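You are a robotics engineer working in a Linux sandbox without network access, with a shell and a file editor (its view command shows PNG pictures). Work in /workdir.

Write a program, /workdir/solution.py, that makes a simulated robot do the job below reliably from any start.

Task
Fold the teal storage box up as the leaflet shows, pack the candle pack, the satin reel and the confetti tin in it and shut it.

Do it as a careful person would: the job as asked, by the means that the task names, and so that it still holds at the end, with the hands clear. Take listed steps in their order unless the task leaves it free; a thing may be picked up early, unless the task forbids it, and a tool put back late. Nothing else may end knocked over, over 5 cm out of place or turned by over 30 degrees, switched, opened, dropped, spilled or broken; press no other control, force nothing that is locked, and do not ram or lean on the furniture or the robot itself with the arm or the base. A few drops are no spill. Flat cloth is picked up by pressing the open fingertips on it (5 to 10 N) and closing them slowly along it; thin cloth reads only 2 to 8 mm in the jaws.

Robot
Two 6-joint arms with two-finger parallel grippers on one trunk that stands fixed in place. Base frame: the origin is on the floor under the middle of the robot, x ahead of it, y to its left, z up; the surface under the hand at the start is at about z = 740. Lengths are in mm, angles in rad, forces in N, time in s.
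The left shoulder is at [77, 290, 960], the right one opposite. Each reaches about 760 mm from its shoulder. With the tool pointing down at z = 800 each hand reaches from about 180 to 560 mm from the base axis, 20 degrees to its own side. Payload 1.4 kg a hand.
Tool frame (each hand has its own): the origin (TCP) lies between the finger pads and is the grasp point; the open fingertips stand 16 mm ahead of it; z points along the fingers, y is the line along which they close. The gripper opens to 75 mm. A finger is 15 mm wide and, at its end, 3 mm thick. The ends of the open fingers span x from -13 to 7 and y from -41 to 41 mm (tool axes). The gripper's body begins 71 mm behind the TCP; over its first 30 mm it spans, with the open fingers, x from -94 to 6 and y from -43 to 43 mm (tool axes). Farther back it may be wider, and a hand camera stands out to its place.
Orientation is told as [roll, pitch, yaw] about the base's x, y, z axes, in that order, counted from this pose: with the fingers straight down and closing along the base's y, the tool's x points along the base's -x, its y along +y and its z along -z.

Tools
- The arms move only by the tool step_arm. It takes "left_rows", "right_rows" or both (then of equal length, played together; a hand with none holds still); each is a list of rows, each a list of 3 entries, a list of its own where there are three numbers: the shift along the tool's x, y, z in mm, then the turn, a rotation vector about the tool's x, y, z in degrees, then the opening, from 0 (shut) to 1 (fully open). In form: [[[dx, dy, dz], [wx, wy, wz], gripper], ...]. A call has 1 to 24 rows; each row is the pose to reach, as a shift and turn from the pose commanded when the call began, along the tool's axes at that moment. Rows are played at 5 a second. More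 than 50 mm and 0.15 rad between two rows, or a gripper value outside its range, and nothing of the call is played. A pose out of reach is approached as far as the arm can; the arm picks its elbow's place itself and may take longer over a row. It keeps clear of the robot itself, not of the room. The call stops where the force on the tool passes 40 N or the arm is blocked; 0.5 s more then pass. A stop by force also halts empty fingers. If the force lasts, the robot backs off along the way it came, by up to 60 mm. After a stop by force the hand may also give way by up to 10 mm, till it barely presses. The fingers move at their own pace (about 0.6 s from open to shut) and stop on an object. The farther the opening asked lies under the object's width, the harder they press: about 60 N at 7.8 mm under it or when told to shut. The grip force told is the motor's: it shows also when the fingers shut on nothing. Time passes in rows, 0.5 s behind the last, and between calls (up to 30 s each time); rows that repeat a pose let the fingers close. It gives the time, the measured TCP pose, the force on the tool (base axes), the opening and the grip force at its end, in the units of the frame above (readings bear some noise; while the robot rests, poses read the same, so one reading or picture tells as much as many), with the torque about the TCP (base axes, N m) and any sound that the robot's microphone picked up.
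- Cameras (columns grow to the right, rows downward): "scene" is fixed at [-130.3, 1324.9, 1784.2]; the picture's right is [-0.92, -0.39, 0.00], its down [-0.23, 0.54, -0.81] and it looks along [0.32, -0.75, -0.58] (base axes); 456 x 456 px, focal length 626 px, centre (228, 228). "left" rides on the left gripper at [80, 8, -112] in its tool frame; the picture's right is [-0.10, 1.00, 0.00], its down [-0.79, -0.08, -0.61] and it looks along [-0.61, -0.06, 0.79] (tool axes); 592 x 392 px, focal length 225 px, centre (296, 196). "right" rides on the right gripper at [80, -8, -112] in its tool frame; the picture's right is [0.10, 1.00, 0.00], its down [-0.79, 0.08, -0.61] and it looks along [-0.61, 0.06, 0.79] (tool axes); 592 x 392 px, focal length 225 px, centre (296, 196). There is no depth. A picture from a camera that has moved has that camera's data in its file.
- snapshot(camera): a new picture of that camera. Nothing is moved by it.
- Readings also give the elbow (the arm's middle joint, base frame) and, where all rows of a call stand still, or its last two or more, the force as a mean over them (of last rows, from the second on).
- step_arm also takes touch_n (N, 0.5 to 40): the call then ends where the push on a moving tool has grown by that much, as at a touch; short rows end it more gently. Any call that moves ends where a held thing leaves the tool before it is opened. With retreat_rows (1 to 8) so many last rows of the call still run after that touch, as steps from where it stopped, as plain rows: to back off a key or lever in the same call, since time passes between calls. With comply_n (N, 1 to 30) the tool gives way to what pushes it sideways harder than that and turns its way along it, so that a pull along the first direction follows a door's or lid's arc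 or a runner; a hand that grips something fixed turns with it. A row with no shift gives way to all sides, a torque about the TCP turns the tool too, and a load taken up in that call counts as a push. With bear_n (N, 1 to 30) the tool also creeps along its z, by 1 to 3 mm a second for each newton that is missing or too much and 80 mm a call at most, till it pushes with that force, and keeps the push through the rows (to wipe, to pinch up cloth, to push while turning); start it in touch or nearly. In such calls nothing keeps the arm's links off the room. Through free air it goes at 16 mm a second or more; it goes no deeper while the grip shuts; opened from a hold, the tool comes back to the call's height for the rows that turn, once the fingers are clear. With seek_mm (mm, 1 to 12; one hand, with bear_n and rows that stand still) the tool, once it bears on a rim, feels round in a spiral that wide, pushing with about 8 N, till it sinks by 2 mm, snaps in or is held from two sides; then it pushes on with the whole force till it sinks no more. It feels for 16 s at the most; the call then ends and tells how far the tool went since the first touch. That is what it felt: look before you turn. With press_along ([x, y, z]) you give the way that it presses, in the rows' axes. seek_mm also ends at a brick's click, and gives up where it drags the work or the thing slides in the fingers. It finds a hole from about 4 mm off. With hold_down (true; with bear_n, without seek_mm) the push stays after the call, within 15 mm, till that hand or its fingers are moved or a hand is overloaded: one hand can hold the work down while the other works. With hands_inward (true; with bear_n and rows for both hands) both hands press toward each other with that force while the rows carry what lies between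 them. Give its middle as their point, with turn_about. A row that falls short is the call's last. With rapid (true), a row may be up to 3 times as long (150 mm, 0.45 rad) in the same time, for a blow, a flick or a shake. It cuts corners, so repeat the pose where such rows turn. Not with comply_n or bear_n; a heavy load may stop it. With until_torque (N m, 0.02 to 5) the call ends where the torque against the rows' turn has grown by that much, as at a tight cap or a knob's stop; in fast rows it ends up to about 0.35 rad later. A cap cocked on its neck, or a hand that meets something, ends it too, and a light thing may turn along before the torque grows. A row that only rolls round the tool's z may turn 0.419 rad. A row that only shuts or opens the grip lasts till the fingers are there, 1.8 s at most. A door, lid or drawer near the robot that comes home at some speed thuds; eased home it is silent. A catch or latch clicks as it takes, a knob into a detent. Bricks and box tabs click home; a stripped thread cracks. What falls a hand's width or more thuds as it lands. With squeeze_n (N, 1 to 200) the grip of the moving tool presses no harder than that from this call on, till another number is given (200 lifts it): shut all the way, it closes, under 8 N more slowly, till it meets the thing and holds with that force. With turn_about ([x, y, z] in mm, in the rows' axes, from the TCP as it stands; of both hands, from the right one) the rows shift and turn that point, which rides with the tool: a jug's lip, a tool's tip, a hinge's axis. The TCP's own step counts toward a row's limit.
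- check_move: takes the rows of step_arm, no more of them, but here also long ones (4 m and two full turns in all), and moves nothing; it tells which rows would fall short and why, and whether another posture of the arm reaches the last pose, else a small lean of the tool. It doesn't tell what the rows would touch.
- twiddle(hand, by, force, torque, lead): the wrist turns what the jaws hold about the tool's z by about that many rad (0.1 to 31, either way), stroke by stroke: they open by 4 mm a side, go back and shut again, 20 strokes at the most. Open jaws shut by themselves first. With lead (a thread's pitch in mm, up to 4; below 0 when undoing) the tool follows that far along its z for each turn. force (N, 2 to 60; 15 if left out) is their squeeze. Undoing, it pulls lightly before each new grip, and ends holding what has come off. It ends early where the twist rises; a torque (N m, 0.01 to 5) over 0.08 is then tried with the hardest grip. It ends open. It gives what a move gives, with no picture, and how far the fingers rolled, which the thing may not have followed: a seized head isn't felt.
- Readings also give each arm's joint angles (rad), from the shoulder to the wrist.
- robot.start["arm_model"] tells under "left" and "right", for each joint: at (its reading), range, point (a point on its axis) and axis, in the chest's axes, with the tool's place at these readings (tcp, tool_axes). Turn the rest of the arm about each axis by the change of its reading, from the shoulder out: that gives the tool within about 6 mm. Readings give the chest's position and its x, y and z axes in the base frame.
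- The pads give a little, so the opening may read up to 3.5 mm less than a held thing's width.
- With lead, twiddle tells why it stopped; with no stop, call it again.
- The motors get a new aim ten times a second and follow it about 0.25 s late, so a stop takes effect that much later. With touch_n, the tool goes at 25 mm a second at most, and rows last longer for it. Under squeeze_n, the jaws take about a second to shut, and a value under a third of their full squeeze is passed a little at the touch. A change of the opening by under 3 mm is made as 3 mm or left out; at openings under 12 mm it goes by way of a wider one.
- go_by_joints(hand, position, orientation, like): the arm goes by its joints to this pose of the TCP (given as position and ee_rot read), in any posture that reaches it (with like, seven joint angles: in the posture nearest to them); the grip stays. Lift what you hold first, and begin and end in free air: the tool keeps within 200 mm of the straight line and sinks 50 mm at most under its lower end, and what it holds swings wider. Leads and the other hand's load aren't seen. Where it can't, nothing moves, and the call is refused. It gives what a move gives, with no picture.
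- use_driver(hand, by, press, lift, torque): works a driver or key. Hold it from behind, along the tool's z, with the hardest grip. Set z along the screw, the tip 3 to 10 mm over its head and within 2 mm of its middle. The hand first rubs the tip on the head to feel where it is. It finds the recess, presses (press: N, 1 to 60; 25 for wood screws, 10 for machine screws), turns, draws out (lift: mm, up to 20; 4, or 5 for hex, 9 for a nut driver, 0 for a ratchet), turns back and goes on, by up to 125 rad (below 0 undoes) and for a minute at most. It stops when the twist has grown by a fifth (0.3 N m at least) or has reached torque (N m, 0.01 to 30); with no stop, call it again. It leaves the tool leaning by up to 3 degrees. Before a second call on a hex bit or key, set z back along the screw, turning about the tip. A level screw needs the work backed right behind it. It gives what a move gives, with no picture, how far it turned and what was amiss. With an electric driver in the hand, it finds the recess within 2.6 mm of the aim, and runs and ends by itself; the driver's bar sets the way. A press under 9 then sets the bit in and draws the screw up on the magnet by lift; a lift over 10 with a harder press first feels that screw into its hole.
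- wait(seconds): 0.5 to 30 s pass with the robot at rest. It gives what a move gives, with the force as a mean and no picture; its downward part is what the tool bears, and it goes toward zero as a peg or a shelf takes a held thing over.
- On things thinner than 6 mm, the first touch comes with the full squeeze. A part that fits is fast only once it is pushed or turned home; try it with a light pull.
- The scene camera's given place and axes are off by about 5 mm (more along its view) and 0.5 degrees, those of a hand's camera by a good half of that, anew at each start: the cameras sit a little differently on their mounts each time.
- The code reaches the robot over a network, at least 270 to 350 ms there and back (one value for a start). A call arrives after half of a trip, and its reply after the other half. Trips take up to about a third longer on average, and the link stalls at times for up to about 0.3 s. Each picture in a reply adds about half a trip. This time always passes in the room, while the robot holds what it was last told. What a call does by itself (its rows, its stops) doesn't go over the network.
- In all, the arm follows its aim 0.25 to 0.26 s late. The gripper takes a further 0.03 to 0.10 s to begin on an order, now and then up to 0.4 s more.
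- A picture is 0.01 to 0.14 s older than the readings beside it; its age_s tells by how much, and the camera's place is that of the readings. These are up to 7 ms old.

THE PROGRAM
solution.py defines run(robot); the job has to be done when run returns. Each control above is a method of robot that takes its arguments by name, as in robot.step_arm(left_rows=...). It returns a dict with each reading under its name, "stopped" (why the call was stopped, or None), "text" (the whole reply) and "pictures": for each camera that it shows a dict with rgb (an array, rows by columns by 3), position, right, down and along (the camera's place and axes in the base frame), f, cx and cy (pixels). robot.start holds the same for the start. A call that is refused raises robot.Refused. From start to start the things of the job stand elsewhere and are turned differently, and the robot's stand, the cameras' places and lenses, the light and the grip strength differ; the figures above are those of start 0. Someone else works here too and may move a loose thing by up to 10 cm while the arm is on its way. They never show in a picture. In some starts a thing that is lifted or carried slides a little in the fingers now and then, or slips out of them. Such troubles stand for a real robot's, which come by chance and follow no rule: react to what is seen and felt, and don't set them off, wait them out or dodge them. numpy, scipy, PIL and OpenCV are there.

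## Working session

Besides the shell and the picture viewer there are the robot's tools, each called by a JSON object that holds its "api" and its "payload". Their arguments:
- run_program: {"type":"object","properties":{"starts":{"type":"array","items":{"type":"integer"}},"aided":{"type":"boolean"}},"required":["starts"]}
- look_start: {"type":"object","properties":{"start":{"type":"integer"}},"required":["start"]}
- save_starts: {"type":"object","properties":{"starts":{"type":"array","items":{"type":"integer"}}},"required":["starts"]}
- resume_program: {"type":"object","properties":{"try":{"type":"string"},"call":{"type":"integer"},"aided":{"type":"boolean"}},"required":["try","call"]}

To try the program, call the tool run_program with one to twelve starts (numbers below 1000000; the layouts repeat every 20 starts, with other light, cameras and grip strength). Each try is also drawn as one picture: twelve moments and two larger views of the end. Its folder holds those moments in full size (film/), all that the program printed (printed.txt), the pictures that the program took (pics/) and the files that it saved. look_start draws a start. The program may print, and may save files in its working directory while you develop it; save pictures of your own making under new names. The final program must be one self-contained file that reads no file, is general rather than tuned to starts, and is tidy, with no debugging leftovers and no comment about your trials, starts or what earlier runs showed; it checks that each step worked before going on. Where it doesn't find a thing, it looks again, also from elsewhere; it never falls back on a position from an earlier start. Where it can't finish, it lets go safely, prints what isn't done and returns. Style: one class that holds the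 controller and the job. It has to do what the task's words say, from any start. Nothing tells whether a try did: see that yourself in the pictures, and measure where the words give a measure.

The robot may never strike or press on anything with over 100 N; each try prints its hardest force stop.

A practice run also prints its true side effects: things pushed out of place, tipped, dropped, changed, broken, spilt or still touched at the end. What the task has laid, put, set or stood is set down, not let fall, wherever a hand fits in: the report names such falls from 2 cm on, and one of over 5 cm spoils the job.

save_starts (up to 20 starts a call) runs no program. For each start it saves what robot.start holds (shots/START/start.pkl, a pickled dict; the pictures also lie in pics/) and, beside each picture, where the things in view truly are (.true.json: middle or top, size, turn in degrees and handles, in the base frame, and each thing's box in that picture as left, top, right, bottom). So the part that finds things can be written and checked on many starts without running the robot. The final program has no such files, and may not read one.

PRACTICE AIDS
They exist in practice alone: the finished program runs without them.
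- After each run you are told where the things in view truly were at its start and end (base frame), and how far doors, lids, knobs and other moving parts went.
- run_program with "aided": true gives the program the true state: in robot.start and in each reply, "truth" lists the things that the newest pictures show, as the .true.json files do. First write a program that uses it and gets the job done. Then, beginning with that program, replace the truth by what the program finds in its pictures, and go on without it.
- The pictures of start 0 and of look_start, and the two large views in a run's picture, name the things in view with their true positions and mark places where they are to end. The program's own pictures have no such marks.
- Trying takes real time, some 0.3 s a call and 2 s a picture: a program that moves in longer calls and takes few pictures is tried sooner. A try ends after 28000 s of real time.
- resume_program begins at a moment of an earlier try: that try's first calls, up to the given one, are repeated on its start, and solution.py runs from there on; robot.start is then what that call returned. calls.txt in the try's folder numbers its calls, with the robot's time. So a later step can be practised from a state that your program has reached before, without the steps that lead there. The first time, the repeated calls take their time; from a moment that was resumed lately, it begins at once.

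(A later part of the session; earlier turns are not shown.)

```bash
cd /workdir && cat parts/30_blank.py parts/40_see.py parts/45_lens.py
```

```text
    # ------------------------------------------------------------------ the blank

    def build_blank(self):
        """Panels as (parent, outward direction, distance of the crease, outline), and points on their edges."""
        def mirrored(outline):
            return [(-x, y) for x, y in outline[::-1]]

        def whole(half):
            return half + mirrored(half)

        def arc(x, y, radius, start, end):
            return [(x + radius * np.cos(a), y + radius * np.sin(a)) for a in np.radians(np.linspace(start, end, 5))]

        ear = [(90, 59.8), (141, 59.8), (145, 63.8), (145, 100), (119, 114.2), (90, 116)]
        self.panels = {
            "base": (None, None, None, whole([(93.5, -56.5), (93.5, 56.5)])),
            "front": ("base", (0, -1), 56.5, whole(arc(0, -117.3, 11, 90, 0) + [(90, -117.3), (90, -56.5)])),
            "back": ("base", (0, 1), 56.5, whole([(90, 56.5), (90, 117.7)])),
            "lid": ("back", (0, 1), 117.7, whole([(82, 117.7), (82, 228)])),
            "tuck": ("lid", (0, 1), 228, whole([(78.6, 228)] + arc(58, 263.6, 20.6, 0, 90)))}
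        sides = {
            "front ear": ("front", 90, [(x, -y) for x, y in ear[::-1]]),
            "back ear": ("back", 90, ear),
            "outer": ("base", 93.5, [(93.5, -58), (154.5, -58), (154.5, 58), (93.5, 58)]),
            "top": ("outer", 154.5, [(154.5, -54.5), (161.3, -54.3), (161.3, 54.3), (154.5, 54.5)]),
            "inner": ("top", 161.3, [(161.3, -54.3), (223.2, -51), (223.2, 51), (161.3, 54.3)]),
            "wing": ("lid", 82, [(82, 120.5), (92, 122.7), (105, 129.2), (118, 141.3), (129, 155.6),
                                 (136.6, 169), (136.6, 204), (82, 223)])}
        for side, sign in (("right ", 1), ("left ", -1)):
            for name, (parent, crease, outline) in sides.items():
                self.panels[side + name] = (side + parent if parent in sides else parent, (sign, 0), crease,
                                            outline if sign > 0 else mirrored(outline))
        self.index = {name: i for i, name in enumerate(self.panels)}
        self.carried = np.eye(len(self.panels), dtype=bool)
        self.plan = np.full((900, 1000), -1, np.int8)
        self.hinge_axes, self.hinge_points = np.zeros((2, len(self.panels), 3))
        for i, (parent, outward, crease, outline) in enumerate(self.panels.values()):
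            cv2.fillPoly(self.plan, [np.round((np.array(outline) + (250, 140)) * 32).astype(np.int32)], i, shift=4)
            if parent:
                self.carried[i] |= self.carried[self.index[parent]]
                self.hinge_axes[i, :2], self.hinge_points[i, :2] = (outward[1], -outward[0]), np.multiply(outward, crease)
        loops = [(i, panel[3], False) for i, panel in enumerate(self.panels.values())]
        for x in (-87.6, 87.6):
            for y in (-30, 30):
                loops.append((0, [(x - 2.4, y - 11.7), (x - 2.4, y + 11.7), (x + 2.4, y + 11.7), (x + 2.4, y - 11.7)], True))
        rim = []
        for owner, outline, is_slot in loops:
            for start, end in zip(np.array(outline), np.roll(outline, -1, axis=0)):
                length = np.linalg.norm(end - start)
                count = int(length / 4)
                for part in (np.arange(count) + 0.5) / max(count, 1):
                    point, normal = start + part * (end - start), (end - start)[::-1] * (1, -1) / length
                    beyond = -1 if is_slot else self.panel_at(point + 0.8 * normal)
                    if beyond < owner:
                        rim.append([*point, *normal, owner, beyond])
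        rim = np.array(rim)
        self.rim_points, self.rim_normals = rim[:, :2], rim[:, 2:4]
        self.rim_owner, self.rim_beyond = rim[:, 4].astype(int), rim[:, 5].astype(int)

    def panel_at(self, points):
        columns = np.clip(np.round((points[..., 0] + 250) * 2), 0, 999).astype(int)
        rows = np.clip(np.round((points[..., 1] + 140) * 2), 0, 899).astype(int)
        return self.plan[rows, columns]

    def box(self, state=None):
        place = (self.state if state is None else state)[self.BOX_STATE]
        return self.frame(self.rot([place[3], place[4], 0]) @ self.rot([0, 0, place[5]]), place[:3])

    def angle(self, name):
        return np.degrees(self.state[self.CREASE_STATE + self.index[name]])

    def panel_frames(self, state=None):
        """For each panel, the move from the flat blank's middle plane to its place in the box frame."""
        angles = (self.state if state is None else state)[self.CREASE_STATE:]
        frames = [self.shift(z=self.CARD / 2)]
        for i, panel in list(enumerate(self.panels.values()))[1:]:
            frames.append(frames[self.index[panel[0]]] @ self.about(self.hinge_axes[i] * angles[i], self.hinge_points[i]))
        return np.array(frames)

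    def visible_rim(self, frames, eye):
        """Edge points that show from an eye: their numbers, places, outward normals and tangents."""
        axes = frames[self.rim_owner, :3, :3]
        points = np.einsum("nij,nj->ni", axes[:, :, :2], self.rim_points) + frames[self.rim_owner, :3, 3]
        normals = np.einsum("nij,nj->ni", axes[:, :, :2], self.rim_normals)
        tangents = np.cross(axes[:, :, 2], normals)
        views = (eye - points) / np.linalg.norm(eye - points, axis=1, keepdims=True)
        facing = (views * axes[:, :, 2]).sum(1)
        across = np.cross(tangents, views)
        across *= (np.sign((across * normals).sum(1)) / (np.linalg.norm(across, axis=1) + 1e-9))[:, None]
        onward = np.einsum("nij,nj->ni", frames[self.rim_beyond, :3, :2], self.rim_normals)
        cut = self.rim_beyond < 0
        shown = (np.abs(facing) > 0.12) & (cut | ((onward * across).sum(1) < -0.1))
        points = points + np.where(cut[:, None], axes[:, :, 2] * np.sign(facing)[:, None], across) * self.CARD / 2
        for i, frame in enumerate(frames):
            local_eye, local = (eye - frame[:3, 3]) @ frame[:3, :3], (points - frame[:3, 3]) @ frame[:3, :3]
            behind = np.flatnonzero(shown & (local[:, 2] * local_eye[2] < 0) & (self.rim_owner != i) & (self.rim_beyond != i))
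            hits = local_eye + (local[behind] - local_eye) * (local_eye[2] / (local_eye[2] - local[behind, 2:]))
            shown[behind[self.panel_at(hits) == i]] = False
        return np.flatnonzero(shown), points[shown], across[shown], tangents[shown]

    # ------------------------------------------------------------------ seeing

    def told_camera(self, picture):
        axes = np.array([picture["right"], picture["down"], picture["along"]]).T
        return self.frame(Rotation.from_matrix(axes).as_matrix(), picture["position"])

    def lens(self, hand, errors=None):
        """The camera's true pose on its hand."""
        errors = self.state[self.ARM_STATE[hand]] if errors is None else errors
        mount = self.mount[hand]
        return self.frame(self.rot(errors[15:18]) @ mount[:3, :3], mount[:3, 3] + errors[12:15])

    def camera(self, view, errors=None):
        return self.true_pose(view["hand"], view["joints"], errors) @ self.lens(view["hand"], errors)

    @staticmethod
    def project(view, points):
        return points[..., :2] / np.maximum(points[..., 2:], 1.0) * view["f"] + (view["cx"] - 0.5, view["cy"] - 0.5)

    def hand_solids(self, gap, margin=0.0):
        """Corner points of convex solids that make up a hand, in its own frame."""
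        solids = []
        for sign in (-1, 1):
            for pair in zip(self.FINGER, self.FINGER[1:]):
                solids.append([(x, sign * y, z + margin * (z == 0)) for z, back, thick in pair
                               for x in (back - margin, 6.5 + margin) for y in (gap / 2 - margin, gap / 2 + thick + margin)])
        solids.append([(x, y, z) for x in (-94, 6.5 + margin) for y in (-45 - margin, 45 + margin) for z in (-76 + margin, -100)])
        solids.append([(x, y, z) for x in (-78, -10) for y in (-34, 34) for z in (-100, -230)])
        return np.array(solids, float)

    def take_view(self, hand, picture=None):
        """A hand camera's picture with its tealness and a mask of where the hands hide the scene."""
        view = dict(picture or self.robot.snapshot(camera=hand)["pictures"][hand], hand=hand)
        told = self.told_camera(view) @ self.inverse(self.mount[hand])
        view["joints"] = self.solve_joints(hand, told, self.joints(hand))[0]
        red, green, blue = cv2.split(cv2.GaussianBlur(view["rgb"].astype(np.float32), (0, 0), 0.7))
        view["teal"] = np.minimum((green + blue) / 2, green * 1.04) - red
        view["purity"] = view["teal"] / (green + 12) * (blue < 1.25 * green + 4)
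        view["hidden"] = np.zeros(red.shape, np.float32)
        to_camera = self.inverse(self.camera(view))
        for other in self.HANDS:
            pose = self.inverse(self.lens(hand)) if other == hand else to_camera @ self.true_pose(other, self.joints(other))
            for solid in self.apply(pose, self.hand_solids(self.reading[other + "_finger_gap"], 2.5)):
                if solid[:, 2].max() > 20 and (other == hand or solid[:, 2].min() > 5):
                    corners = self.project(view, solid[solid[:, 2] > 5])
                    cv2.fillConvexPoly(view["hidden"], cv2.convexHull(corners.round().astype(np.int32)), 1.0)
        view["hidden"][int(1.6 * view["cy"]):, int(0.45 * view["cx"]):int(1.55 * view["cx"])] = 1
        return view

    def edge_model(self, view, state):
        """The edge points that a view should show in a state, with their pixels and outward directions."""
        frames = self.panel_frames(state)
        eye = self.inverse(self.box(state)) @ self.camera(view, state[self.ARM_STATE[view["hand"]]])
        numbers, points, across, tangents = self.visible_rim(frames, eye[:3, 3])
        to_camera = self.inverse(eye)
        local = self.apply(to_camera, points)
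        pixels = self.project(view, local)
        keep = (local[:, 2] > 25) & (np.abs(pixels - (view["cx"], view["cy"])) < (view["cx"] - 3, view["cy"] - 3)).all(1)
        keep[keep] = view["hidden"][pixels[keep, 1].astype(int), pixels[keep, 0].astype(int)] == 0
        pixels, local = pixels[keep], local[keep]
        normals = (self.project(view, local + tangents[keep] @ eye[:3, :3]) - pixels)[:, ::-1] * (1, -1)
        normals /= np.linalg.norm(normals, axis=1, keepdims=True) + 1e-9
        outward = ((self.project(view, local + across[keep] @ eye[:3, :3]) - pixels) * normals).sum(1)
        return {"numbers": numbers[keep], "points": points[keep], "local": local, "pixels": pixels,
                "normals": normals * np.sign(outward)[:, None], "scale": np.abs(outward), "frames": frames, "eye": eye}

    @staticmethod
    def find_edges(view, model, windows):
        """Along each normal, the offset of the likeliest step down from teal, and whether there is one."""
        count = len(model["pixels"])
        if not count:
            return np.zeros(0), np.zeros(0, bool)
        windows = np.broadcast_to(windows, count)[:, None]
        half = np.ceil(windows.max()) + 2.5
        offsets = np.arange(-half, half + 0.1, 0.5)
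        grid = (model["pixels"][:, None] + model["normals"][:, None] * offsets[:, None]).astype(np.float32)
        teal, purity, hidden = (cv2.remap(view[key], grid, None, cv2.INTER_LINEAR, borderValue=border)
                                for key, border in (("teal", 0), ("purity", 0), ("hidden", 1)))
        offsets, slope = offsets[4:-4], teal[:, 2:-6] - teal[:, 6:-2]
        drop = (teal[:, 1:-7] - np.minimum(teal[:, 6:-2], teal[:, 7:-1])) / np.maximum(teal[:, 1:-7], 18)
        valid = (purity[:, :-8] > 0.22) & (hidden[:, :-8] + hidden[:, 8:] == 0) & (drop > 0.35) & (np.abs(offsets) <= windows)
        valid[:, 1:-1] &= (slope[:, 1:-1] >= slope[:, 2:]) & (slope[:, 1:-1] >= slope[:, :-2])
        merit = valid * np.minimum(drop, 0.7) * np.exp(-0.8 * (offsets / windows) ** 2)
        best, rows = np.clip(merit.argmax(1), 1, len(offsets) - 2), np.arange(count)
        before, at, after = slope[rows, best - 1], slope[rows, best], slope[rows, best + 1]
        return offsets[best] + 0.25 * np.clip((before - after) / (before - 2 * at + after + 1e-6), -1, 1), merit[rows, best] > 0

    def edge_jacobian(self, view, state, model):
        """How each edge point moves along its normal in the picture with each part of the state."""
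        local, normals, arm = model["local"], model["normals"], self.ARM_STATE[view["hand"]]
        pull = np.c_[normals, -(normals * local[:, :2]).sum(1) / local[:, 2]] * view["f"] / local[:, 2:]
        camera, box = self.camera(view, state[arm]), self.box(state)
        if "twists" not in view:
            view["twists"] = np.array([self.twist(camera, self.camera(view, state[arm] + step)) / 1e-5
                                       for step in np.eye(24) * 1e-5]).T
        jac = np.zeros((len(local), len(state)))
        in_room, in_box = pull @ camera[:3, :3].T, pull @ model["eye"][:3, :3].T
        jac[:, arm] = -np.c_[in_room, np.cross(local @ camera[:3, :3].T, in_room)] @ view["twists"]
        jac[:, self.BOX_STATE] = np.c_[in_room, np.cross(model["points"] @ box[:3, :3].T, in_room)]
        for i, frame in list(enumerate(model["frames"]))[1:]:
            moved = self.carried[self.rim_owner[model["numbers"]], i]
            lever = model["points"][moved] - self.apply(frame, self.hinge_points[i])
            jac[moved, self.CREASE_STATE + i] = np.cross(lever, in_box[moved]) @ frame[:3, :3] @ self.hinge_axes[i]
        return jac

    def fit(self, views, state, widths=(24, 16, 10, 6, 4, 3, 2, 2)):
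        """Pull a state onto the edges seen, held by the present estimate; gives it and its covariance."""
        cov = self.cov
        for width in widths:
            parts = []
            for view in views:
                model = self.edge_model(view, state)
                jac = self.edge_jacobian(view, state, model)
                slack = 1.2 + 0.6 * model["scale"]
                windows = np.maximum(np.minimum(2.5 * np.sqrt(((jac @ self.cov) * jac).sum(1)) + slack, width), slack)
                offsets, found = self.find_edges(view, model, windows)
                parts.append(np.c_[jac, offsets, windows, np.hypot(1.0, 1.2 * model["scale"])][found])
            parts = np.vstack(parts)
            jac, (offsets, windows, sigmas) = parts[:, :-3], parts[:, -3:].T
            offsets = offsets + jac @ (state - self.state)
            change = state - self.state
            for spread in (1.0, 0.6, 0.4, 0.4):
                weights = 1 / (1 + ((offsets - jac @ change) / (spread * windows)) ** 2) ** 2 / (sigmas ** 2 + (windows / 5) ** 2)
                cov = np.linalg.solve(np.eye(len(state)) + self.cov @ (jac.T * weights) @ jac, self.cov)
                change = cov @ (jac.T * weights) @ offsets
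            state = self.state + change
        return state, (cov + cov.T) / 2

    def support(self, view, state=None, panels=None, slack=1.5):
        """How many of the edge points due in a view are found there, and how many are due."""
        model = self.edge_model(view, self.state if state is None else state)
        found = self.find_edges(view, model, slack + 0.5 * model["scale"])[1]
        if panels:
            found = found[np.isin(self.rim_owner[model["numbers"]], [self.index[p] for p in panels])]
        return int(found.sum()), len(found)

    def age(self, view):
        """The local part of an arm's error fades as the arm moves on."""
        hand = view["hand"]
        kept = 0.9 * np.exp(-np.linalg.norm(view["joints"] - self.seen_at[hand]) / 0.3)
        local = np.arange(self.ARM_STATE[hand].stop - 6, self.ARM_STATE[hand].stop)
        self.state[local] *= kept
        self.cov[local] *= kept
        self.cov[:, local] *= kept
        self.cov[local, local] += (1 - kept ** 2) * np.square(self.ARM_SIGMA[-6:])
        self.seen_at[hand] = view["joints"]

    def expect(self, name, degrees, spread):
        """Start a crease's estimate afresh."""
        i = self.CREASE_STATE + self.index[name]
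        self.cov[i], self.cov[:, i] = 0, 0
        self.state[i], self.cov[i, i] = np.radians(degrees), np.radians(spread) ** 2

    def disturb(self, slide, lift=0.0):
        """Allow that the box has slid or tipped by about so many mm."""
        self.cov[self.BOX_STATE, self.BOX_STATE] += np.diag(np.square([slide, slide, lift, lift / 80, lift / 80, slide / 120]))

    def look(self, *hands):
        views = [self.take_view(hand) for hand in hands]
        for view in views:
            self.age(view)
        self.state, self.cov = self.fit(views, self.state)
        return views

    def overhead(self, view, image, height, cell):
        """An image laid out on a level plane, rows along x from 100 and columns along y from -500."""
        x, y = np.meshgrid(np.arange(100, 800, cell), np.arange(-500, 600, cell), indexing="ij")
        local = self.apply(self.inverse(self.camera(view)), np.stack([x, y, np.full(x.shape, height)], -1))
        return cv2.remap(image, self.project(view, local).astype(np.float32), None, cv2.INTER_LINEAR) * (local[..., 2] > 20)

    def locate_blank(self, view):
        """Search the table for the flat blank's outline and fit it; tells whether it is there."""
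        cell, size = 5.0, 125
        vote = np.where(view["purity"] > 0.25, 1, -1).astype(np.float32) * (1 - view["hidden"])
        table = np.pad(self.overhead(view, vote, self.TABLE + self.CARD, cell), size // 2).astype(np.float32)
        x, y = (np.indices((size, size)) - size // 2) * cell
        best = (-np.inf,)
        for yaw in np.radians(np.arange(-270, 90, 4)):
            shape = self.panel_at(np.stack([x * np.cos(yaw) + y * np.sin(yaw), y * np.cos(yaw) - x * np.sin(yaw)], -1)) >= 0
            shape = shape.astype(np.float32)
            merit = cv2.matchTemplate(table, 2 * shape - cv2.dilate(shape, np.ones((7, 7))), cv2.TM_CCORR)
            _, top, _, (column, row) = cv2.minMaxLoc(merit)
            best = max(best, (top, 100 + row * cell, -500 + column * cell, yaw))
        self.state[self.BOX_STATE] = (best[1], best[2], self.TABLE, 0, 0, best[3])
        self.disturb(20)
        state, cov = self.fit([view], self.state)
        found, due = self.support(view, state)
        if found < max(80, 0.5 * due):
            return False
        self.state, self.cov = state, cov
        return True

    def fit_lens(self, view):
        """Refine where the camera sits on its hand from the outline of the open fingers."""
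        hand = view["hand"]
        half = self.reading[hand + "_finger_gap"] / 2
        points, tangents, outward = [], [], []
        for sign in (-1, 1):
            for start, end, count, side in self.FINGER_OUTLINE:
                line = (np.linspace(start, end, count) + (0, half, 0)) * (1, sign, 1)
                points += list(line)
                tangents += [(line[-1] - line[0]) * 0.01] * count
                outward += [np.multiply(side, (1, sign, 1))] * count
        points = np.array(points)
        light = cv2.GaussianBlur(view["rgb"][..., 1].astype(np.float32), (0, 0), 0.7)
        arm = self.ARM_STATE[hand]
        state = self.state
        for width in (14, 10, 6, 4, 2, 2):
            lens = self.lens(hand, state[arm])
            pixels, ahead, beside = (self.project(view, self.apply(self.inverse(lens), points + step))
                                     for step in (0, tangents, outward))
            normals = (ahead - pixels)[:, ::-1] * (1, -1)
            normals *= (np.sign(((beside - pixels) * normals).sum(1)) / np.linalg.norm(normals, axis=1))[:, None]
            offsets = np.arange(-width - 1, width + 1.1, 0.25)
            grid = (pixels[:, None] + normals[:, None] * offsets[:, None]).astype(np.float32)
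            profile = cv2.remap(light, grid, None, cv2.INTER_CUBIC)
            rise = profile[:, 8:] - profile[:, :-8]
            contrast = rise / (profile[:, :-8] + 10)
            contrast[:, 1:-1] *= (rise[:, 1:-1] >= rise[:, 2:]) & (rise[:, 1:-1] >= rise[:, :-2])
            jac = np.zeros((len(points), len(state)))
            for i in range(12, 18):
                nudged = self.inverse(self.lens(hand, state[arm] + np.eye(24)[i] * 1e-4))
                jac[:, arm.start + i] = ((self.project(view, self.apply(nudged, points)) - pixels) * normals).sum(1) / 1e-4
            change = state - self.state
            seen = offsets[5 + contrast[:, 1:-1].argmax(1)] + jac @ change
            for spread in (1.0, 0.5, 0.3):
                weights = (contrast[:, 1:-1].max(1) > 0.12) / (1 + ((seen - jac @ change) / (spread * width)) ** 2) ** 2
                cov = np.linalg.solve(np.eye(len(state)) + self.cov @ (jac.T * weights) @ jac, self.cov)
                change = cov @ (jac.T * weights) @ seen
            state = self.state + change
        if (weights > 0.3).mean() < 0.65:
            return False
        self.state, self.cov = state, (cov + cov.T) / 2
        return True
```

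```bash
cd /workdir && cat build.py dev/harness.py dev/common.py tmp/off.py L show.py; ls start0 start0/pics; ls runs
```

```text
#!/usr/bin/env python3
"""build.py exp.py [try call]  |  build.py final"""
import sys,glob,pickle,base64
src=''.join(open(f).read() for f in sorted(glob.glob('/workdir/parts/*.py')))
open('/workdir/dev/core.py','w').write(src)
if len(sys.argv)<2: sys.exit()
if sys.argv[1]=='final':
    src=src.rstrip()+'\n\n\ndef run(robot):\n    BoxPacker(robot).run()\n'
else:
    saved=''
    if len(sys.argv)>2: saved=base64.b64encode(pickle.load(open(glob.glob(f'/workdir/runs/{sys.argv[2]}*')[0]+'/states.pkl','rb'))[int(sys.argv[3])]).decode()
    src+=f'\nSAVED={saved!r}\n'+open('/workdir/dev/harness.py').read()+open('/workdir/dev/common.py').read()+open(sys.argv[1]).read()
compile(src,'s','exec'); open('/workdir/solution.py','w').write(src)

import pickle, base64, time, traceback
np.set_printoptions(precision=1, suppress=True, linewidth=200)
TRUE = {'front':'front wall','back':'back wall','lid':'lid','tuck':'tuck flap'}
for _s in ('left ','right '):
    TRUE.update({_s+'front ear':_s+'front ear',_s+'back ear':_s+'back ear',_s+'outer':_s+'outer wall',_s+'top':_s+'wall top',_s+'inner':_s+'inner wall',_s+'wing':_s+'lid wing'})
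def short(n):
    n=n.replace('teal storage box ','')
    return {'front wall':'F','back wall':'B','front':'F','back':'B','lid':'lid','tuck':'tuck'}.get(n) or ('tuck' if n.split()[0] not in('left','right') else n[0].upper()+{'front ear':'fe','back ear':'be','outer wall':'o','outer':'o','wall top':'t','top':'t','inner wall':'i','inner':'i','lid wing':'w','wing':'w'}[n.split(' ',1)[1]])
STATIC=('robot','reading','plan','panels','index','carried','hinge_axes','hinge_points','rim_points','rim_normals','rim_owner','rim_beyond','logf','states','views','edge_distance')
class Spy:
    def __init__(s,robot,dev): s._r=robot; s._d=dev; s.start=robot.start; s.Refused=robot.Refused
    def __getattr__(s,name):
        def call(**k):
            d=s._d
            if name!='step_arm': d.keep()
            r=getattr(s._r,name)(**k); d.calls+=1
            if name=='snapshot':
                d.truth=r.get('truth') or []
            extra=[l for l in r['text'].split('\n') if not l.startswith(('left_','right_','time_s','chest','taken')) and 'joints allow' not in l]
            if extra or r['stopped']: d.log('!!',r['stopped'],extra)
            return r
        return call
class Dev(BoxPacker):
    def __init__(s,robot):
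        s.logf=open('log.txt','w'); s.states={}; s.views=[]; s.calls=0; s.truth=robot.start.get('truth') or []
        if SAVED:
            s.build_blank(); s.__dict__.update(pickle.loads(base64.b64decode(SAVED))); s.reading=s.last_reading
        else: super().__init__(robot)
        s.robot=Spy(robot,s)
    def keep(s):
        s.last_reading={k:v for k,v in s.reading.items() if k not in('pictures','truth')}
        s.states[s.calls]=pickle.dumps({k:v for k,v in s.__dict__.items() if k not in STATIC})
    def play(s,*a,**k):
        s.keep(); return super().play(*a,**k)
    def step(s,*a,**k):
        r=super().step(*a,**k); s.keep(); return r
    def log(s,*a): print('[%d]'%s.calls,*a,file=s.logf,flush=True)
    def tr(s):
        o=[]
        for t in s.truth:
            if t['name']=='teal storage box': o.insert(0,'box %d,%d,%d y%d t%d'%(*t['centre'],t['yaw'],t['tilt']))
            elif 'now' in t and abs(t['now'])>=1: o.append('%s=%d'%(short(t['name']),t['now']))
        return ' '.join(o[:1]+sorted(o[1:]))
    def est(s):
        b=s.state[s.BOX_STATE]
        return 'box %.0f,%.0f,%.0f y%.0f '%(b[0],b[1],b[2]+1.4,np.degrees(b[5]))+' '.join(sorted('%s=%.0f'%(short(n),s.angle(n)) for n in list(s.panels)[1:] if abs(s.angle(n))>=1))
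    def hs(s,h):
        w=s.where(h)[:3,3]
        return '%s %s off%s F%s g%.1f'%(h[0],w,w-s.aimed(h)[:3,3],np.round(np.array(s.reading[h+'_contact_force'])@s.box()[:3,:3]).astype(int),s.reading[h+'_finger_gap'])
    def take_view(s,hand,picture=None):
        v=super().take_view(hand,picture); v['call']=s.calls
        s.views.append(dict(call=s.calls,hand=hand,pic={k:v[k] for k in('rgb','position','right','down','along','f','cx','cy')},truth=s.truth))
        return v
    def draw(s,v):
        im=cv2.resize((255*(v['rgb'][...,::-1]/255.)**0.75).astype('u1'),None,fx=2,fy=2,interpolation=cv2.INTER_CUBIC)
        m=s.edge_model(v,s.state); f=s.find_edges(v,m,1.5+.5*m['scale'])[1]
        for p,g in zip(m['pixels'],f): cv2.circle(im,tuple(np.round(p*2+.5).astype(int).tolist()),1,(0,255,255) if g else (0,0,255),-1)
        cv2.imwrite('v%03d.jpg'%v['call'],cv2.rotate(im,cv2.ROTATE_180))
    def look(s,*hands,**k):
        vs=super().look(*hands,**k)
        for v in vs: s.draw(v)
        s.log('look',[(v['hand'][0],*s.support(v)) for v in vs],s.est(),'| TRUE',s.tr())
        return vs
    def peek(s,*hands,tag='',box=False):
        """picture, with the truth taken over"""
        T={}
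        vs=[]
        for h in hands:
            if h=='scene':
                r=s.robot.snapshot(camera=h); cv2.imwrite('v%03d.jpg'%s.calls,cv2.resize(r['pictures'][h]['rgb'][...,::-1],None,fx=1.72,fy=1.72,interpolation=cv2.INTER_CUBIC))
            else: vs.append(s.take_view(h))
            T.update({t['name']:t for t in s.truth})
        s.truth=list(T.values()); names={short(n):n for n in list(s.panels)[1:]}
        for t in s.truth:
            if 'now' in t: s.expect(names[short(t['name'])],t['now'],0.5)
            elif box and t['name']=='teal storage box':
                b=s.state[s.BOX_STATE]; now=np.array([*t['centre'][:2],np.radians(t['yaw'])])
                if not hasattr(s,'boxoff'): s.boxoff=b[[0,1,5]]-now
                b[[0,1,5]]=now+s.boxoff
        for v in vs: s.draw(v)
        s.log(tag,s.tr(),'|',' | '.join(s.hs(h) for h in hands if h!='scene'))
def run(robot):
    d=Dev(robot)
    try: experiment(d)
    except Exception: d.log(' / '.join(l.strip()[:150] for l in traceback.format_exc().split('\n')[3:] if l.strip() and l.strip()[0] not in '~^' and 'File' not in l))
    d.keep(); d.log('end',d.reading['time_s'],'cpu',round(time.process_time()))
    pickle.dump(d.states,open('states.pkl','wb')); pickle.dump(d.views,open('views.pkl','wb'))
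def survey(d):
    for h in d.HANDS:
        v=d.take_view(h,d.robot.start['pictures'][h]); d.log('lens',d.fit_lens(v))
        if h=='left': d.locate_blank(v)
    W=d.inverse(d.box())
    d.move(150,left=W@d.grip((340,240,900),-50,10),right=W@d.grip((370,-20,900),60,15),dwell=1); d.look('left','right')
    d.move(150,left=W@d.grip((330,200,850),0,0),right=W@d.grip((340,0,840),20,25),dwell=1); d.look('left','right')
    d.move(150,left=W@d.grip((430,280,840),-95,30),right=W@d.grip((420,40,850),100,25,60),dwell=1); d.look('left','right')
import pickle,sys,types,numpy as np
sys.path.insert(0,'/workdir/dev'); from core import BoxPacker
np.set_printoptions(precision=2,suppress=True,linewidth=200)
def mk(x=400,y=145,yaw=-90,start=2,cls=BoxPacker):
    r=types.SimpleNamespace(start=pickle.load(open(f'/workdir/shots/{start}/start.pkl','rb')))
    b=cls(r); b.state[b.BOX_STATE]=(x,y,740,0,0,np.radians(yaw)); return b
import cv2
# link(0 hand,1 j5,2 j4), gapdep, x,y,z,r
SPH=[(0,1,0,0,-8,7),(0,1,-4,5,-37,8),(0,1,-22,3,-37,6),(0,1,0,18,-63,8),(0,1,-28,18,-65,8),(0,1,-57,20,-69,8),(0,1,-90,18,-69,7),(0,0,-6,36,-89,10),(0,0,-83,34,-91,10),(0,0,-44,34,-91,10),
     (0,0,-44,0,-125,30),(0,0,-44,0,-165,35),(0,0,-43,0,-202,33),(0,0,88,5,-130,19),(0,0,35,4,-134,8),(0,0,60,6,-134,8),(1,0,2,0,2,31),(1,0,33,0,5,33),(1,0,14,0,42,33),(2,0,6,15,0,35),(2,0,-50,0,0,32),(2,0,-100,0,0,32),(2,0,-150,0,0,32)]
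SPH=np.array(SPH+[(l,-g,x,-y,z,r) for l,g,x,y,z,r in SPH if g or y],float)
def spheres(b,h,q,gap):
    pose,P,A=b.links(h,q); s=1 if h=='left' else -1
    y=A[3]; x=(P[3]-P[2]); x/=np.linalg.norm(x); F3=b.frame(np.c_[x,y,np.cross(x,y)],P[3])
    x=A[4]*s; F4=b.frame(np.c_[x,y,np.cross(x,y)],P[4])
    Fr=np.array([pose,F4,F3])[SPH[:,0].astype(int)]; loc=SPH[:,2:5].copy(); loc[:,1]+=SPH[:,1]*gap/2
    return np.einsum('kij,kj->ki',Fr[:,:3,:3],loc)+Fr[:,:3,3]
def plat(c): return (np.linalg.norm(np.maximum(np.abs(c-(0,0,814))-(170,430,32),0),axis=-1)-SPH[:,5]).min()
def table(c): return (c[:,2]-SPH[:,5])[SPH[:,4]<-50].min()-740
def arms(a,c): return (np.linalg.norm(a[:,None]-c,axis=-1)-SPH[:,5]-SPH[:,5:]).min()
def ik(b,h,g,q=None):
    if q is None:
        w=b.box()@g; p=(w@b.shift(-44,0,-185))[:3,3]-b.chain[h]['points'][0]; az=np.arctan2(p[1],p[0]); s=-1 if h=='left' else 1
        best=None
        for j6 in (0,1.4,-1.4):
            r=b.reach(h,g,np.array([s*az,.7,1.4,.9,1.57,j6]))
            if best is None or r[1]<best[1]: best=r
            if r[1]<1: break
        return best
    return b.reach(h,g,q)
def margin(b,h,q):
    lo,hi=b.chain[h]['range'].T; m=np.minimum(q-lo,hi-q); return np.degrees(m.min()),m.argmin()+1
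def hand_points(gap):
    """points, radius, tag"""
    P=[];T=[]
    zs=np.r_[0,-2,np.arange(-5,-77,-4)]
    for z in zs:
        back=np.interp(-z,[0,29,60,66,76],[-5,-24,-45,-95,-95]); th=np.interp(-z,[0,29,68,76],[1.8,6.8,24,25])
        for x in np.linspace(back,6.5,int((6.5-back)/5)+2):
            for y in np.linspace(0 if x>-52 else 10,th,int(th/6)+2):
                for s in(-1,1): P.append((x,s*(gap/2+y),z)); T.append(0 if z>-45 else 1)
    for x in np.linspace(-94,6.5,18):
        for y in np.linspace(-43,43,16):
            for z in ((-82,) if abs(y)<42 and -93<x<6 else (-82,-90,-100)): P.append((x,y,z));T.append(2)
    return np.array(P),np.array(T)
_HP={};_DT={}
def panel_dist(b,pts,frames):
    if not _DT:
        for i in range(len(b.panels)): _DT[i]=cv2.distanceTransform(np.pad(b.plan!=i,200,constant_values=1).astype('u1'),cv2.DIST_L2,5)/2
    out=[]
    for i,F in enumerate(frames):
        l=(pts-F[:3,3])@F[:3,:3]
        d=_DT[i][np.clip(((l[:,1]+240)*2).astype(int),0,1299),np.clip(((l[:,0]+350)*2).astype(int),0,1399)]
        out.append(np.hypot(d,l[:,2])-1.4)
    return np.array(out)
SH={'F':'front','B':'back','lid':'lid','tuck':'tuck'}
for s in('left ','right '):
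    for k,v in dict(fe='front ear',be='back ear',o='outer',t='top',i='inner',w='wing').items(): SH[s[0].upper()+k]=s+v
HS={v:k for k,v in SH.items()}
def setang(b,**a):
    for k,v in a.items(): b.expect(SH[k],v,1)
def ev(b,h,w,q=None,touch=(),other=None):
    w=w if isinstance(w,tuple) else (w,); g,gap,F=w+(None,0,np.zeros(3))[len(w):]
    q,m=ik(b,h,g,q); qc=q+b.yielding(h,q,np.array(F,float)); c=spheres(b,h,q,gap); cc=spheres(b,h,qc,gap)
    k=round(gap)
    if k not in _HP: _HP[k]=hand_points(k)
    P,T=_HP[k]; big=(SPH[:,4]<-110)|(SPH[:,0]>0)
    pts=np.r_[b.apply(g,P),b.apply(b.inverse(b.box()),c[big])]; rad=np.r_[np.zeros(len(P)),SPH[big,5]]; T=np.r_[T,np.where((SPH[big,0]==0)&(SPH[big,2]>0),3,4)]
    D=panel_dist(b,pts,b.panel_frames())-rad; names=list(b.panels)
    for n in touch: D[b.index[SH.get(n,n)],T==0]=99
    i,j=np.unravel_index(D.argmin(),D.shape)
    r=dict(q=q,miss=m,jm=margin(b,h,qc),plat=min(plat(c),plat(cc)),table=(pts[:,2]-rad)[T>0].min(),panel=(D[i,j],HS.get(names[i],'base')+'/'+['tip','fing','body','cam','wrist'][T[j]]),c=c,cc=cc)
    r['arm']=99 if other is None else min(arms(c,other['c']),arms(cc,other['cc']))
    return r
def path(b,h,ws,touch=(),other=None,verbose=False):
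    """ws: list of (waypoint, angles dict)"""
    q=None;R=[]
    for w,a in ws:
        setang(b,**a); r=ev(b,h,w,q,touch,other); q=r['q']; R.append(r)
        if verbose: print('  ',a,np.degrees(q).round(),fmt([r]))
    return R
def fmt(R):
    i=min(range(len(R)),key=lambda i:R[i]['jm']); k=min(range(len(R)),key=lambda i:R[i]['panel'])
    return 'miss %.0f j%d %.0f@%d pl %.0f tb %.0f pan %.0f %s@%d arm %.0f'%(max(r['miss'] for r in R),R[i]['jm'][1],R[i]['jm'][0],i,min(r['plat'] for r in R),min(r['table'] for r in R),*R[k]['panel'],k,min(r['arm'] for r in R))
def score(R):
    return min(min(2*r['jm'][0]-r['miss'],r['plat'],r['table'],r['panel'][0],r['arm']) for r in R)
#!/bin/bash
d=$(ls -d /workdir/runs/${1}* | tail -1); echo $d; cat $d/log.txt
#!/usr/bin/env python3
"""show.py run cols scale calls..."""
import sys,glob,cv2
sys.path.insert(0,'/workdir/tmp')
from mont import mont
d=sorted(glob.glob(f'/workdir/runs/{sys.argv[1]}*'))[-1]; ims=[]
for c in sys.argv[4:]:
    i=cv2.imread(f'{d}/v{int(c):03d}.jpg')
    if i.shape[1]>1000: i=i[150:]
    else: i=cv2.resize(i,(634,634))
    cv2.putText(i,c,(5,35),0,1.2,(0,255,255),2); ims.append(i)
mont(ims,int(sys.argv[2]),'/workdir/tmp/a.png',float(sys.argv[3]))
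start0:
pics

start0/pics:
000_left.json
000_left.png
000_right.json
000_right.png
000_scene.json
000_scene.png
002_start1
003_start1
004_start2
004_start3
005_start2
006_start2
007_start2
008_start2
009_start2
010_start2
011_start2
012_start2
013_start2
014_start2
015_start2
016_start2
017_start2
018_start2
019_start2
020_start2
021_start2
022_start2
023_start2
024_start2
025_start2
026_start2
027_start2
```

View /workdir/start0/pics/000_scene.png

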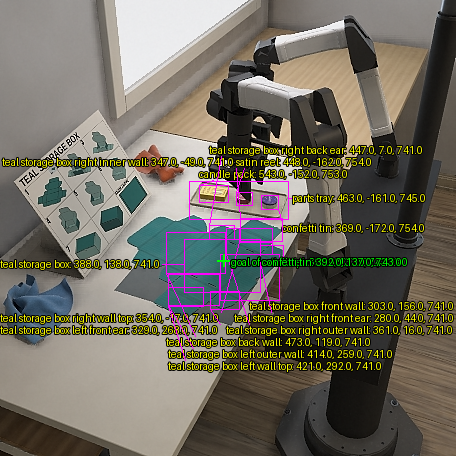

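View /workdir/start0/pics/000_left.png

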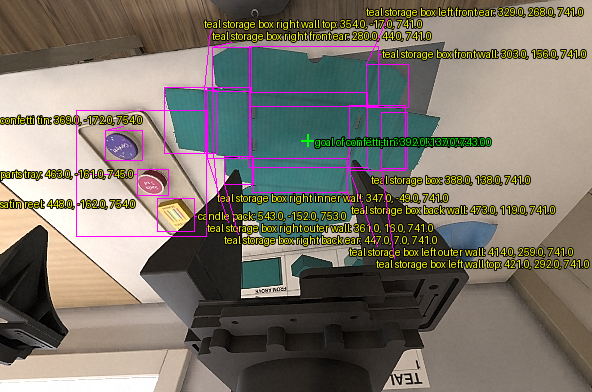

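```bash
cd /workdir && cat dev/e1.py; echo ------; cat dev/e2.py; echo -----; ./L 027; ls pics tmp; cat shots/2/pics/*left*.true.json | head -c 5000
```

```text
def experiment(d):
    A=np.array
    roll=lambda a,y=-56.5:d.about([-np.radians(a),0,0],A([0,y,1.4]))
    x=-45
    def T(a,r,gap=75,out=2):
        p=d.apply(roll(a),(x,-56.5-r,1.4-out)); f=4.1*max(0,min(.4*a+8,a-rest))/r
        return (d.grip(p,0,0)@d.shift(y=gap/2),gap,roll(a)[:3,2]*f)
    for a in (120,135,150,165):
        rest=d.angle('front') if a>120 else 55
        d.move(50,left=[T(b,48) for b in np.arange(a,rest+15,-10)[::-1]],dwell=2); d.peek('left',box=True,tag=a)
        top=d.angle('front'); rest=.6*top-8
        d.move(50,left=[T(b,48) for b in np.arange(top,rest-12,-6)]); d.peek('left',box=True,tag='free')
        if top<a-20: break
------
def experiment(d):
    import re
    rs=np.random.RandomState(1); U=rs.uniform; out=[]
    d.state[d.BOX_STATE]=(400,145,740,0,0,-np.pi/2)
    R=d.robot._r
    def probe(h,goal):
        a=d.commanded[h]; g=d.box()@goal; q=d.joints(h); rows=[];qs=[];ps=[]
        o=d.inverse(a@d.shift(z=-16))
        mid=d.frame(g[:3,:3],a[:3,3])
        for p in [d.between(a,mid,t) for t in (.33,.66,1)]+[d.between(mid,g,t) for t in np.linspace(0,1,22)[1:]]:
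            q,m=d.solve_joints(h,p,q,0.03)
            if m>1: break
            s=o@p@d.shift(z=-16); rows.append([s[:3,3].tolist(),np.degrees(d.rotvec(s)).tolist(),d.gap[h]/75]); qs.append(q); ps.append(p)
        if len(rows)<18: return 0
        t=R.check_move(**{h+'_rows':rows})['text']
        out.append(dict(hand=h,qs=qs,ps=ps,text=t,q={k:d.joints(k) for k in d.HANDS},gap=dict(d.gap))); return 1
    d.move(200,right=d.grip((330,-20,200),150,20))
    n=0
    while n<16:
        g=d.grip((U(-20,100),U(-40,60),U(70,110)),U(-20,200),U(0,45),U(-20,140))
        try: d.move(200,left=(g,rs.choice([0,75])))
        except RuntimeError as e: continue
        n+=1; k=0; c=d.aimed('left')[:3,3]
        while k<25: k+=probe('right',d.grip(c+(U(-30,0),U(-110,110),U(-70,70)),U(60,300),U(10,70),U(120,220)))
        k=0
        while k<5: k+=probe('left',d.grip((U(-150,80),U(-240,-190),U(0,120)),U(-20,200),U(0,60),U(0,160)))
    pickle.dump(out,open('probe.pkl','wb'))
-----
/workdir/runs/027_start2
[86] 120 box 402,170,741 y-96 t0 F=115 | l [-42.9   0.7  46.3] off[-1.4  6.2  2.4] F[ 0 -5  1] g74.9
[88] free box 404,171,741 y-97 t0 F=62 | l [-42.6 -54.1  37.3] off[0.3 0.5 0.9] F[1 2 0] g74.9
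[90] 135 box 408,172,741 y-99 t0 F=134 | l [-43.7  13.4  36.9] off[0.1 5.3 0.1] F[-1 -5  4] g74.9
[92] free box 408,172,741 y-99 t0 F=73 | l [-46.4 -44.3  41.7] off[-1.3 -1.2 -1.3] F[0 2 0] g74.9
[94] 150 box 408,172,741 y-99 t0 F=138 Lfe=-8 Rfe=-8 | l [-45.8  16.6  31.6] off[-0.8 -5.   4.5] F[ 0 -6  9] g74.9
[96] free box 408,172,741 y-99 t0 F=78 Lfe=-1 Rfe=-1 | l [-46.3 -40.5  43.6] off[-1.3 -0.7 -1.1] F[ 0  3 -1] g74.9
[98] 165 box 408,172,741 y-99 t0 F=143 Lfe=-19 Rfe=-19 | l [-45.1  18.2  27.3] off[-0.1 -8.6 11.6] F[ 0 -5 14] g74.9
[100] free box 408,172,741 y-99 t0 F=83 Lfe=-6 Rfe=-6 | l [-46.8 -36.7  45.5] off[-1.8 -0.6 -0.9] F[ 1  5 -1] g74.9
[100] end 204.7 cpu 1
pics:

tmp:
a.png
b.png
col.pkl
col.py
fing.py
jj.py
kin1.py
kin2.py
kp.py
mont.py
off.py
plan1.py
pnp1.pkl
pnp1.py
poses.json
r1.py
r2.py
t1.py
t2.py
t3.py
{"time_s": 0.0, "things": [{"name": "teal storage box", "centre": [401.0, 171.0, 741.0], "size": [186.0, 113.0, 3.0], "yaw": -90.0, "tilt": 0, "foot_top_z": [740.0, 743.0], "box": [270, 120, 393, 185]}, {"name": "candle pack", "centre": [532.0, -176.0, 753.0], "size": [50.0, 80.0, 18.0], "yaw": -81.0, "tilt": 0, "foot_top_z": [744.0, 762.0], "box": [132, 199, 179, 236]}, {"name": "teal storage box inside", "top": [405.0, 171.0, 743.0], "size": [142.0, 86.0], "yaw": -90.0}, {"name": "satin reel", "centre": [438.0, -186.0, 754.0], "size": [48.0, 48.0, 20.0], "yaw": -94.0, "tilt": 0, "foot_top_z": [744.0, 764.0], "box": [112, 166, 148, 194]}, {"name": "confetti tin", "centre": [358.0, -194.0, 754.0], "size": [48.0, 48.0, 20.0], "yaw": -74.0, "tilt": 0, "foot_top_z": [744.0, 764.0], "box": [81, 122, 122, 154]}, {"name": "teal storage box front wall", "centre": [314.0, 170.0, 741.0], "moves": "turns", "axis": [-0.01, 1.0, 0.0], "pivot": [344.0, 170.0, 741.0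], "now": 0.0, "shut_open": [90.0, 0.0], "box": [267, 76, 400, 124]}, {"name": "teal storage box right front ear", "centre": [316.0, 55.0, 741.0], "handles": [[320.0, 36.0, 741.0]], "moves": "turns", "axis": [-1.0, -0.01, 0.0], "pivot": [314.0, 80.0, 741.0], "now": -0.0, "shut_open": [90.0, 0.0], "box": [233, 82, 272, 123]}, {"name": "teal storage box right outer wall", "centre": [402.0, 47.0, 741.0], "moves": "turns", "axis": [-1.0, -0.01, 0.0], "pivot": [401.0, 77.0, 741.0], "now": -0.0, "shut_open": [90.0, 0.0], "box": [230, 123, 276, 186]}, {"name": "teal storage box right wall top", "centre": [402.0, 13.0, 741.0], "moves": "turns", "axis": [-1.0, -0.01, 0.0], "pivot": [402.0, 16.0, 741.0], "now": 0.0, "shut_open": [90.0, 0.0], "box": [227, 126, 243, 184]}, {"name": "teal storage box left front ear", "centre": [315.0, 285.0, 741.0], "handles": [[318.0, 305.0, 741.0]], "moves": "turns", "axis": [1.0, 0.01, 0.0], "pivot": [313.0, 260.0, 741.0], "now": -0.0, "shut_open": [90.0, 0.0], "box": [391, 77, 436, 119]}, {"name": "teal storage box right inner wall", "centre": [402.0, -21.0, 741.0], "handles": [[402.0, -43.0, 741.0]], "moves": "turns", "axis": [-1.0, -0.01, 0.0], "pivot": [402.0, 10.0, 741.0], "now": 0.0, "shut_open": [90.0, 0.0], "box": [192, 127, 240, 184]}, {"name": "teal storage box back wall", "centre": [488.0, 171.0, 741.0], "moves": "turns", "axis": [0.01, -1.0, 0.0], "pivot": [457.0, 171.0, 741.0], "now": -0.0, "shut_open": [90.0, 0.0], "box": [278, 184, 377, 211]}, {"name": "teal storage box right back ear", "centre": [487.0, 56.0, 741.0], "handles": [[483.0, 37.0, 741.0]], "moves": "turns", "axis": [-1.0, -0.01, 0.0], "pivot": [489.0, 81.0, 741.0], "now": 0.0, "shut_open": [90.0, 0.0], "box": [251, 186, 280, 210]}, {"name": "teal storage box left outer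 wall", "centre": [400.0, 295.0, 741.0], "moves": "turns", "axis": [1.0, 0.01, 0.0], "pivot": [400.0, 264.0, 741.0], "now": -0.0, "shut_open": [90.0, 0.0], "box": [379, 119, 435, 185]}, {"name": "parts tray", "centre": [453.0, -184.0, 745.0], "size": [130.0, 280.0, 11.0], "yaw": -84.0, "tilt": 0, "foot_top_z": [740.0, 751.0], "box": [52, 103, 191, 239]}, {"name": "teal storage box left wall top", "centre": [400.0, 328.0, 741.0], "moves": "turns", "axis": [1.0, 0.01, 0.0], "pivot": [400.0, 325.0, 741.0], "now": 0.0, "shut_open": [90.0, 0.0], "box": [414, 122, 438, 183]}]}
```

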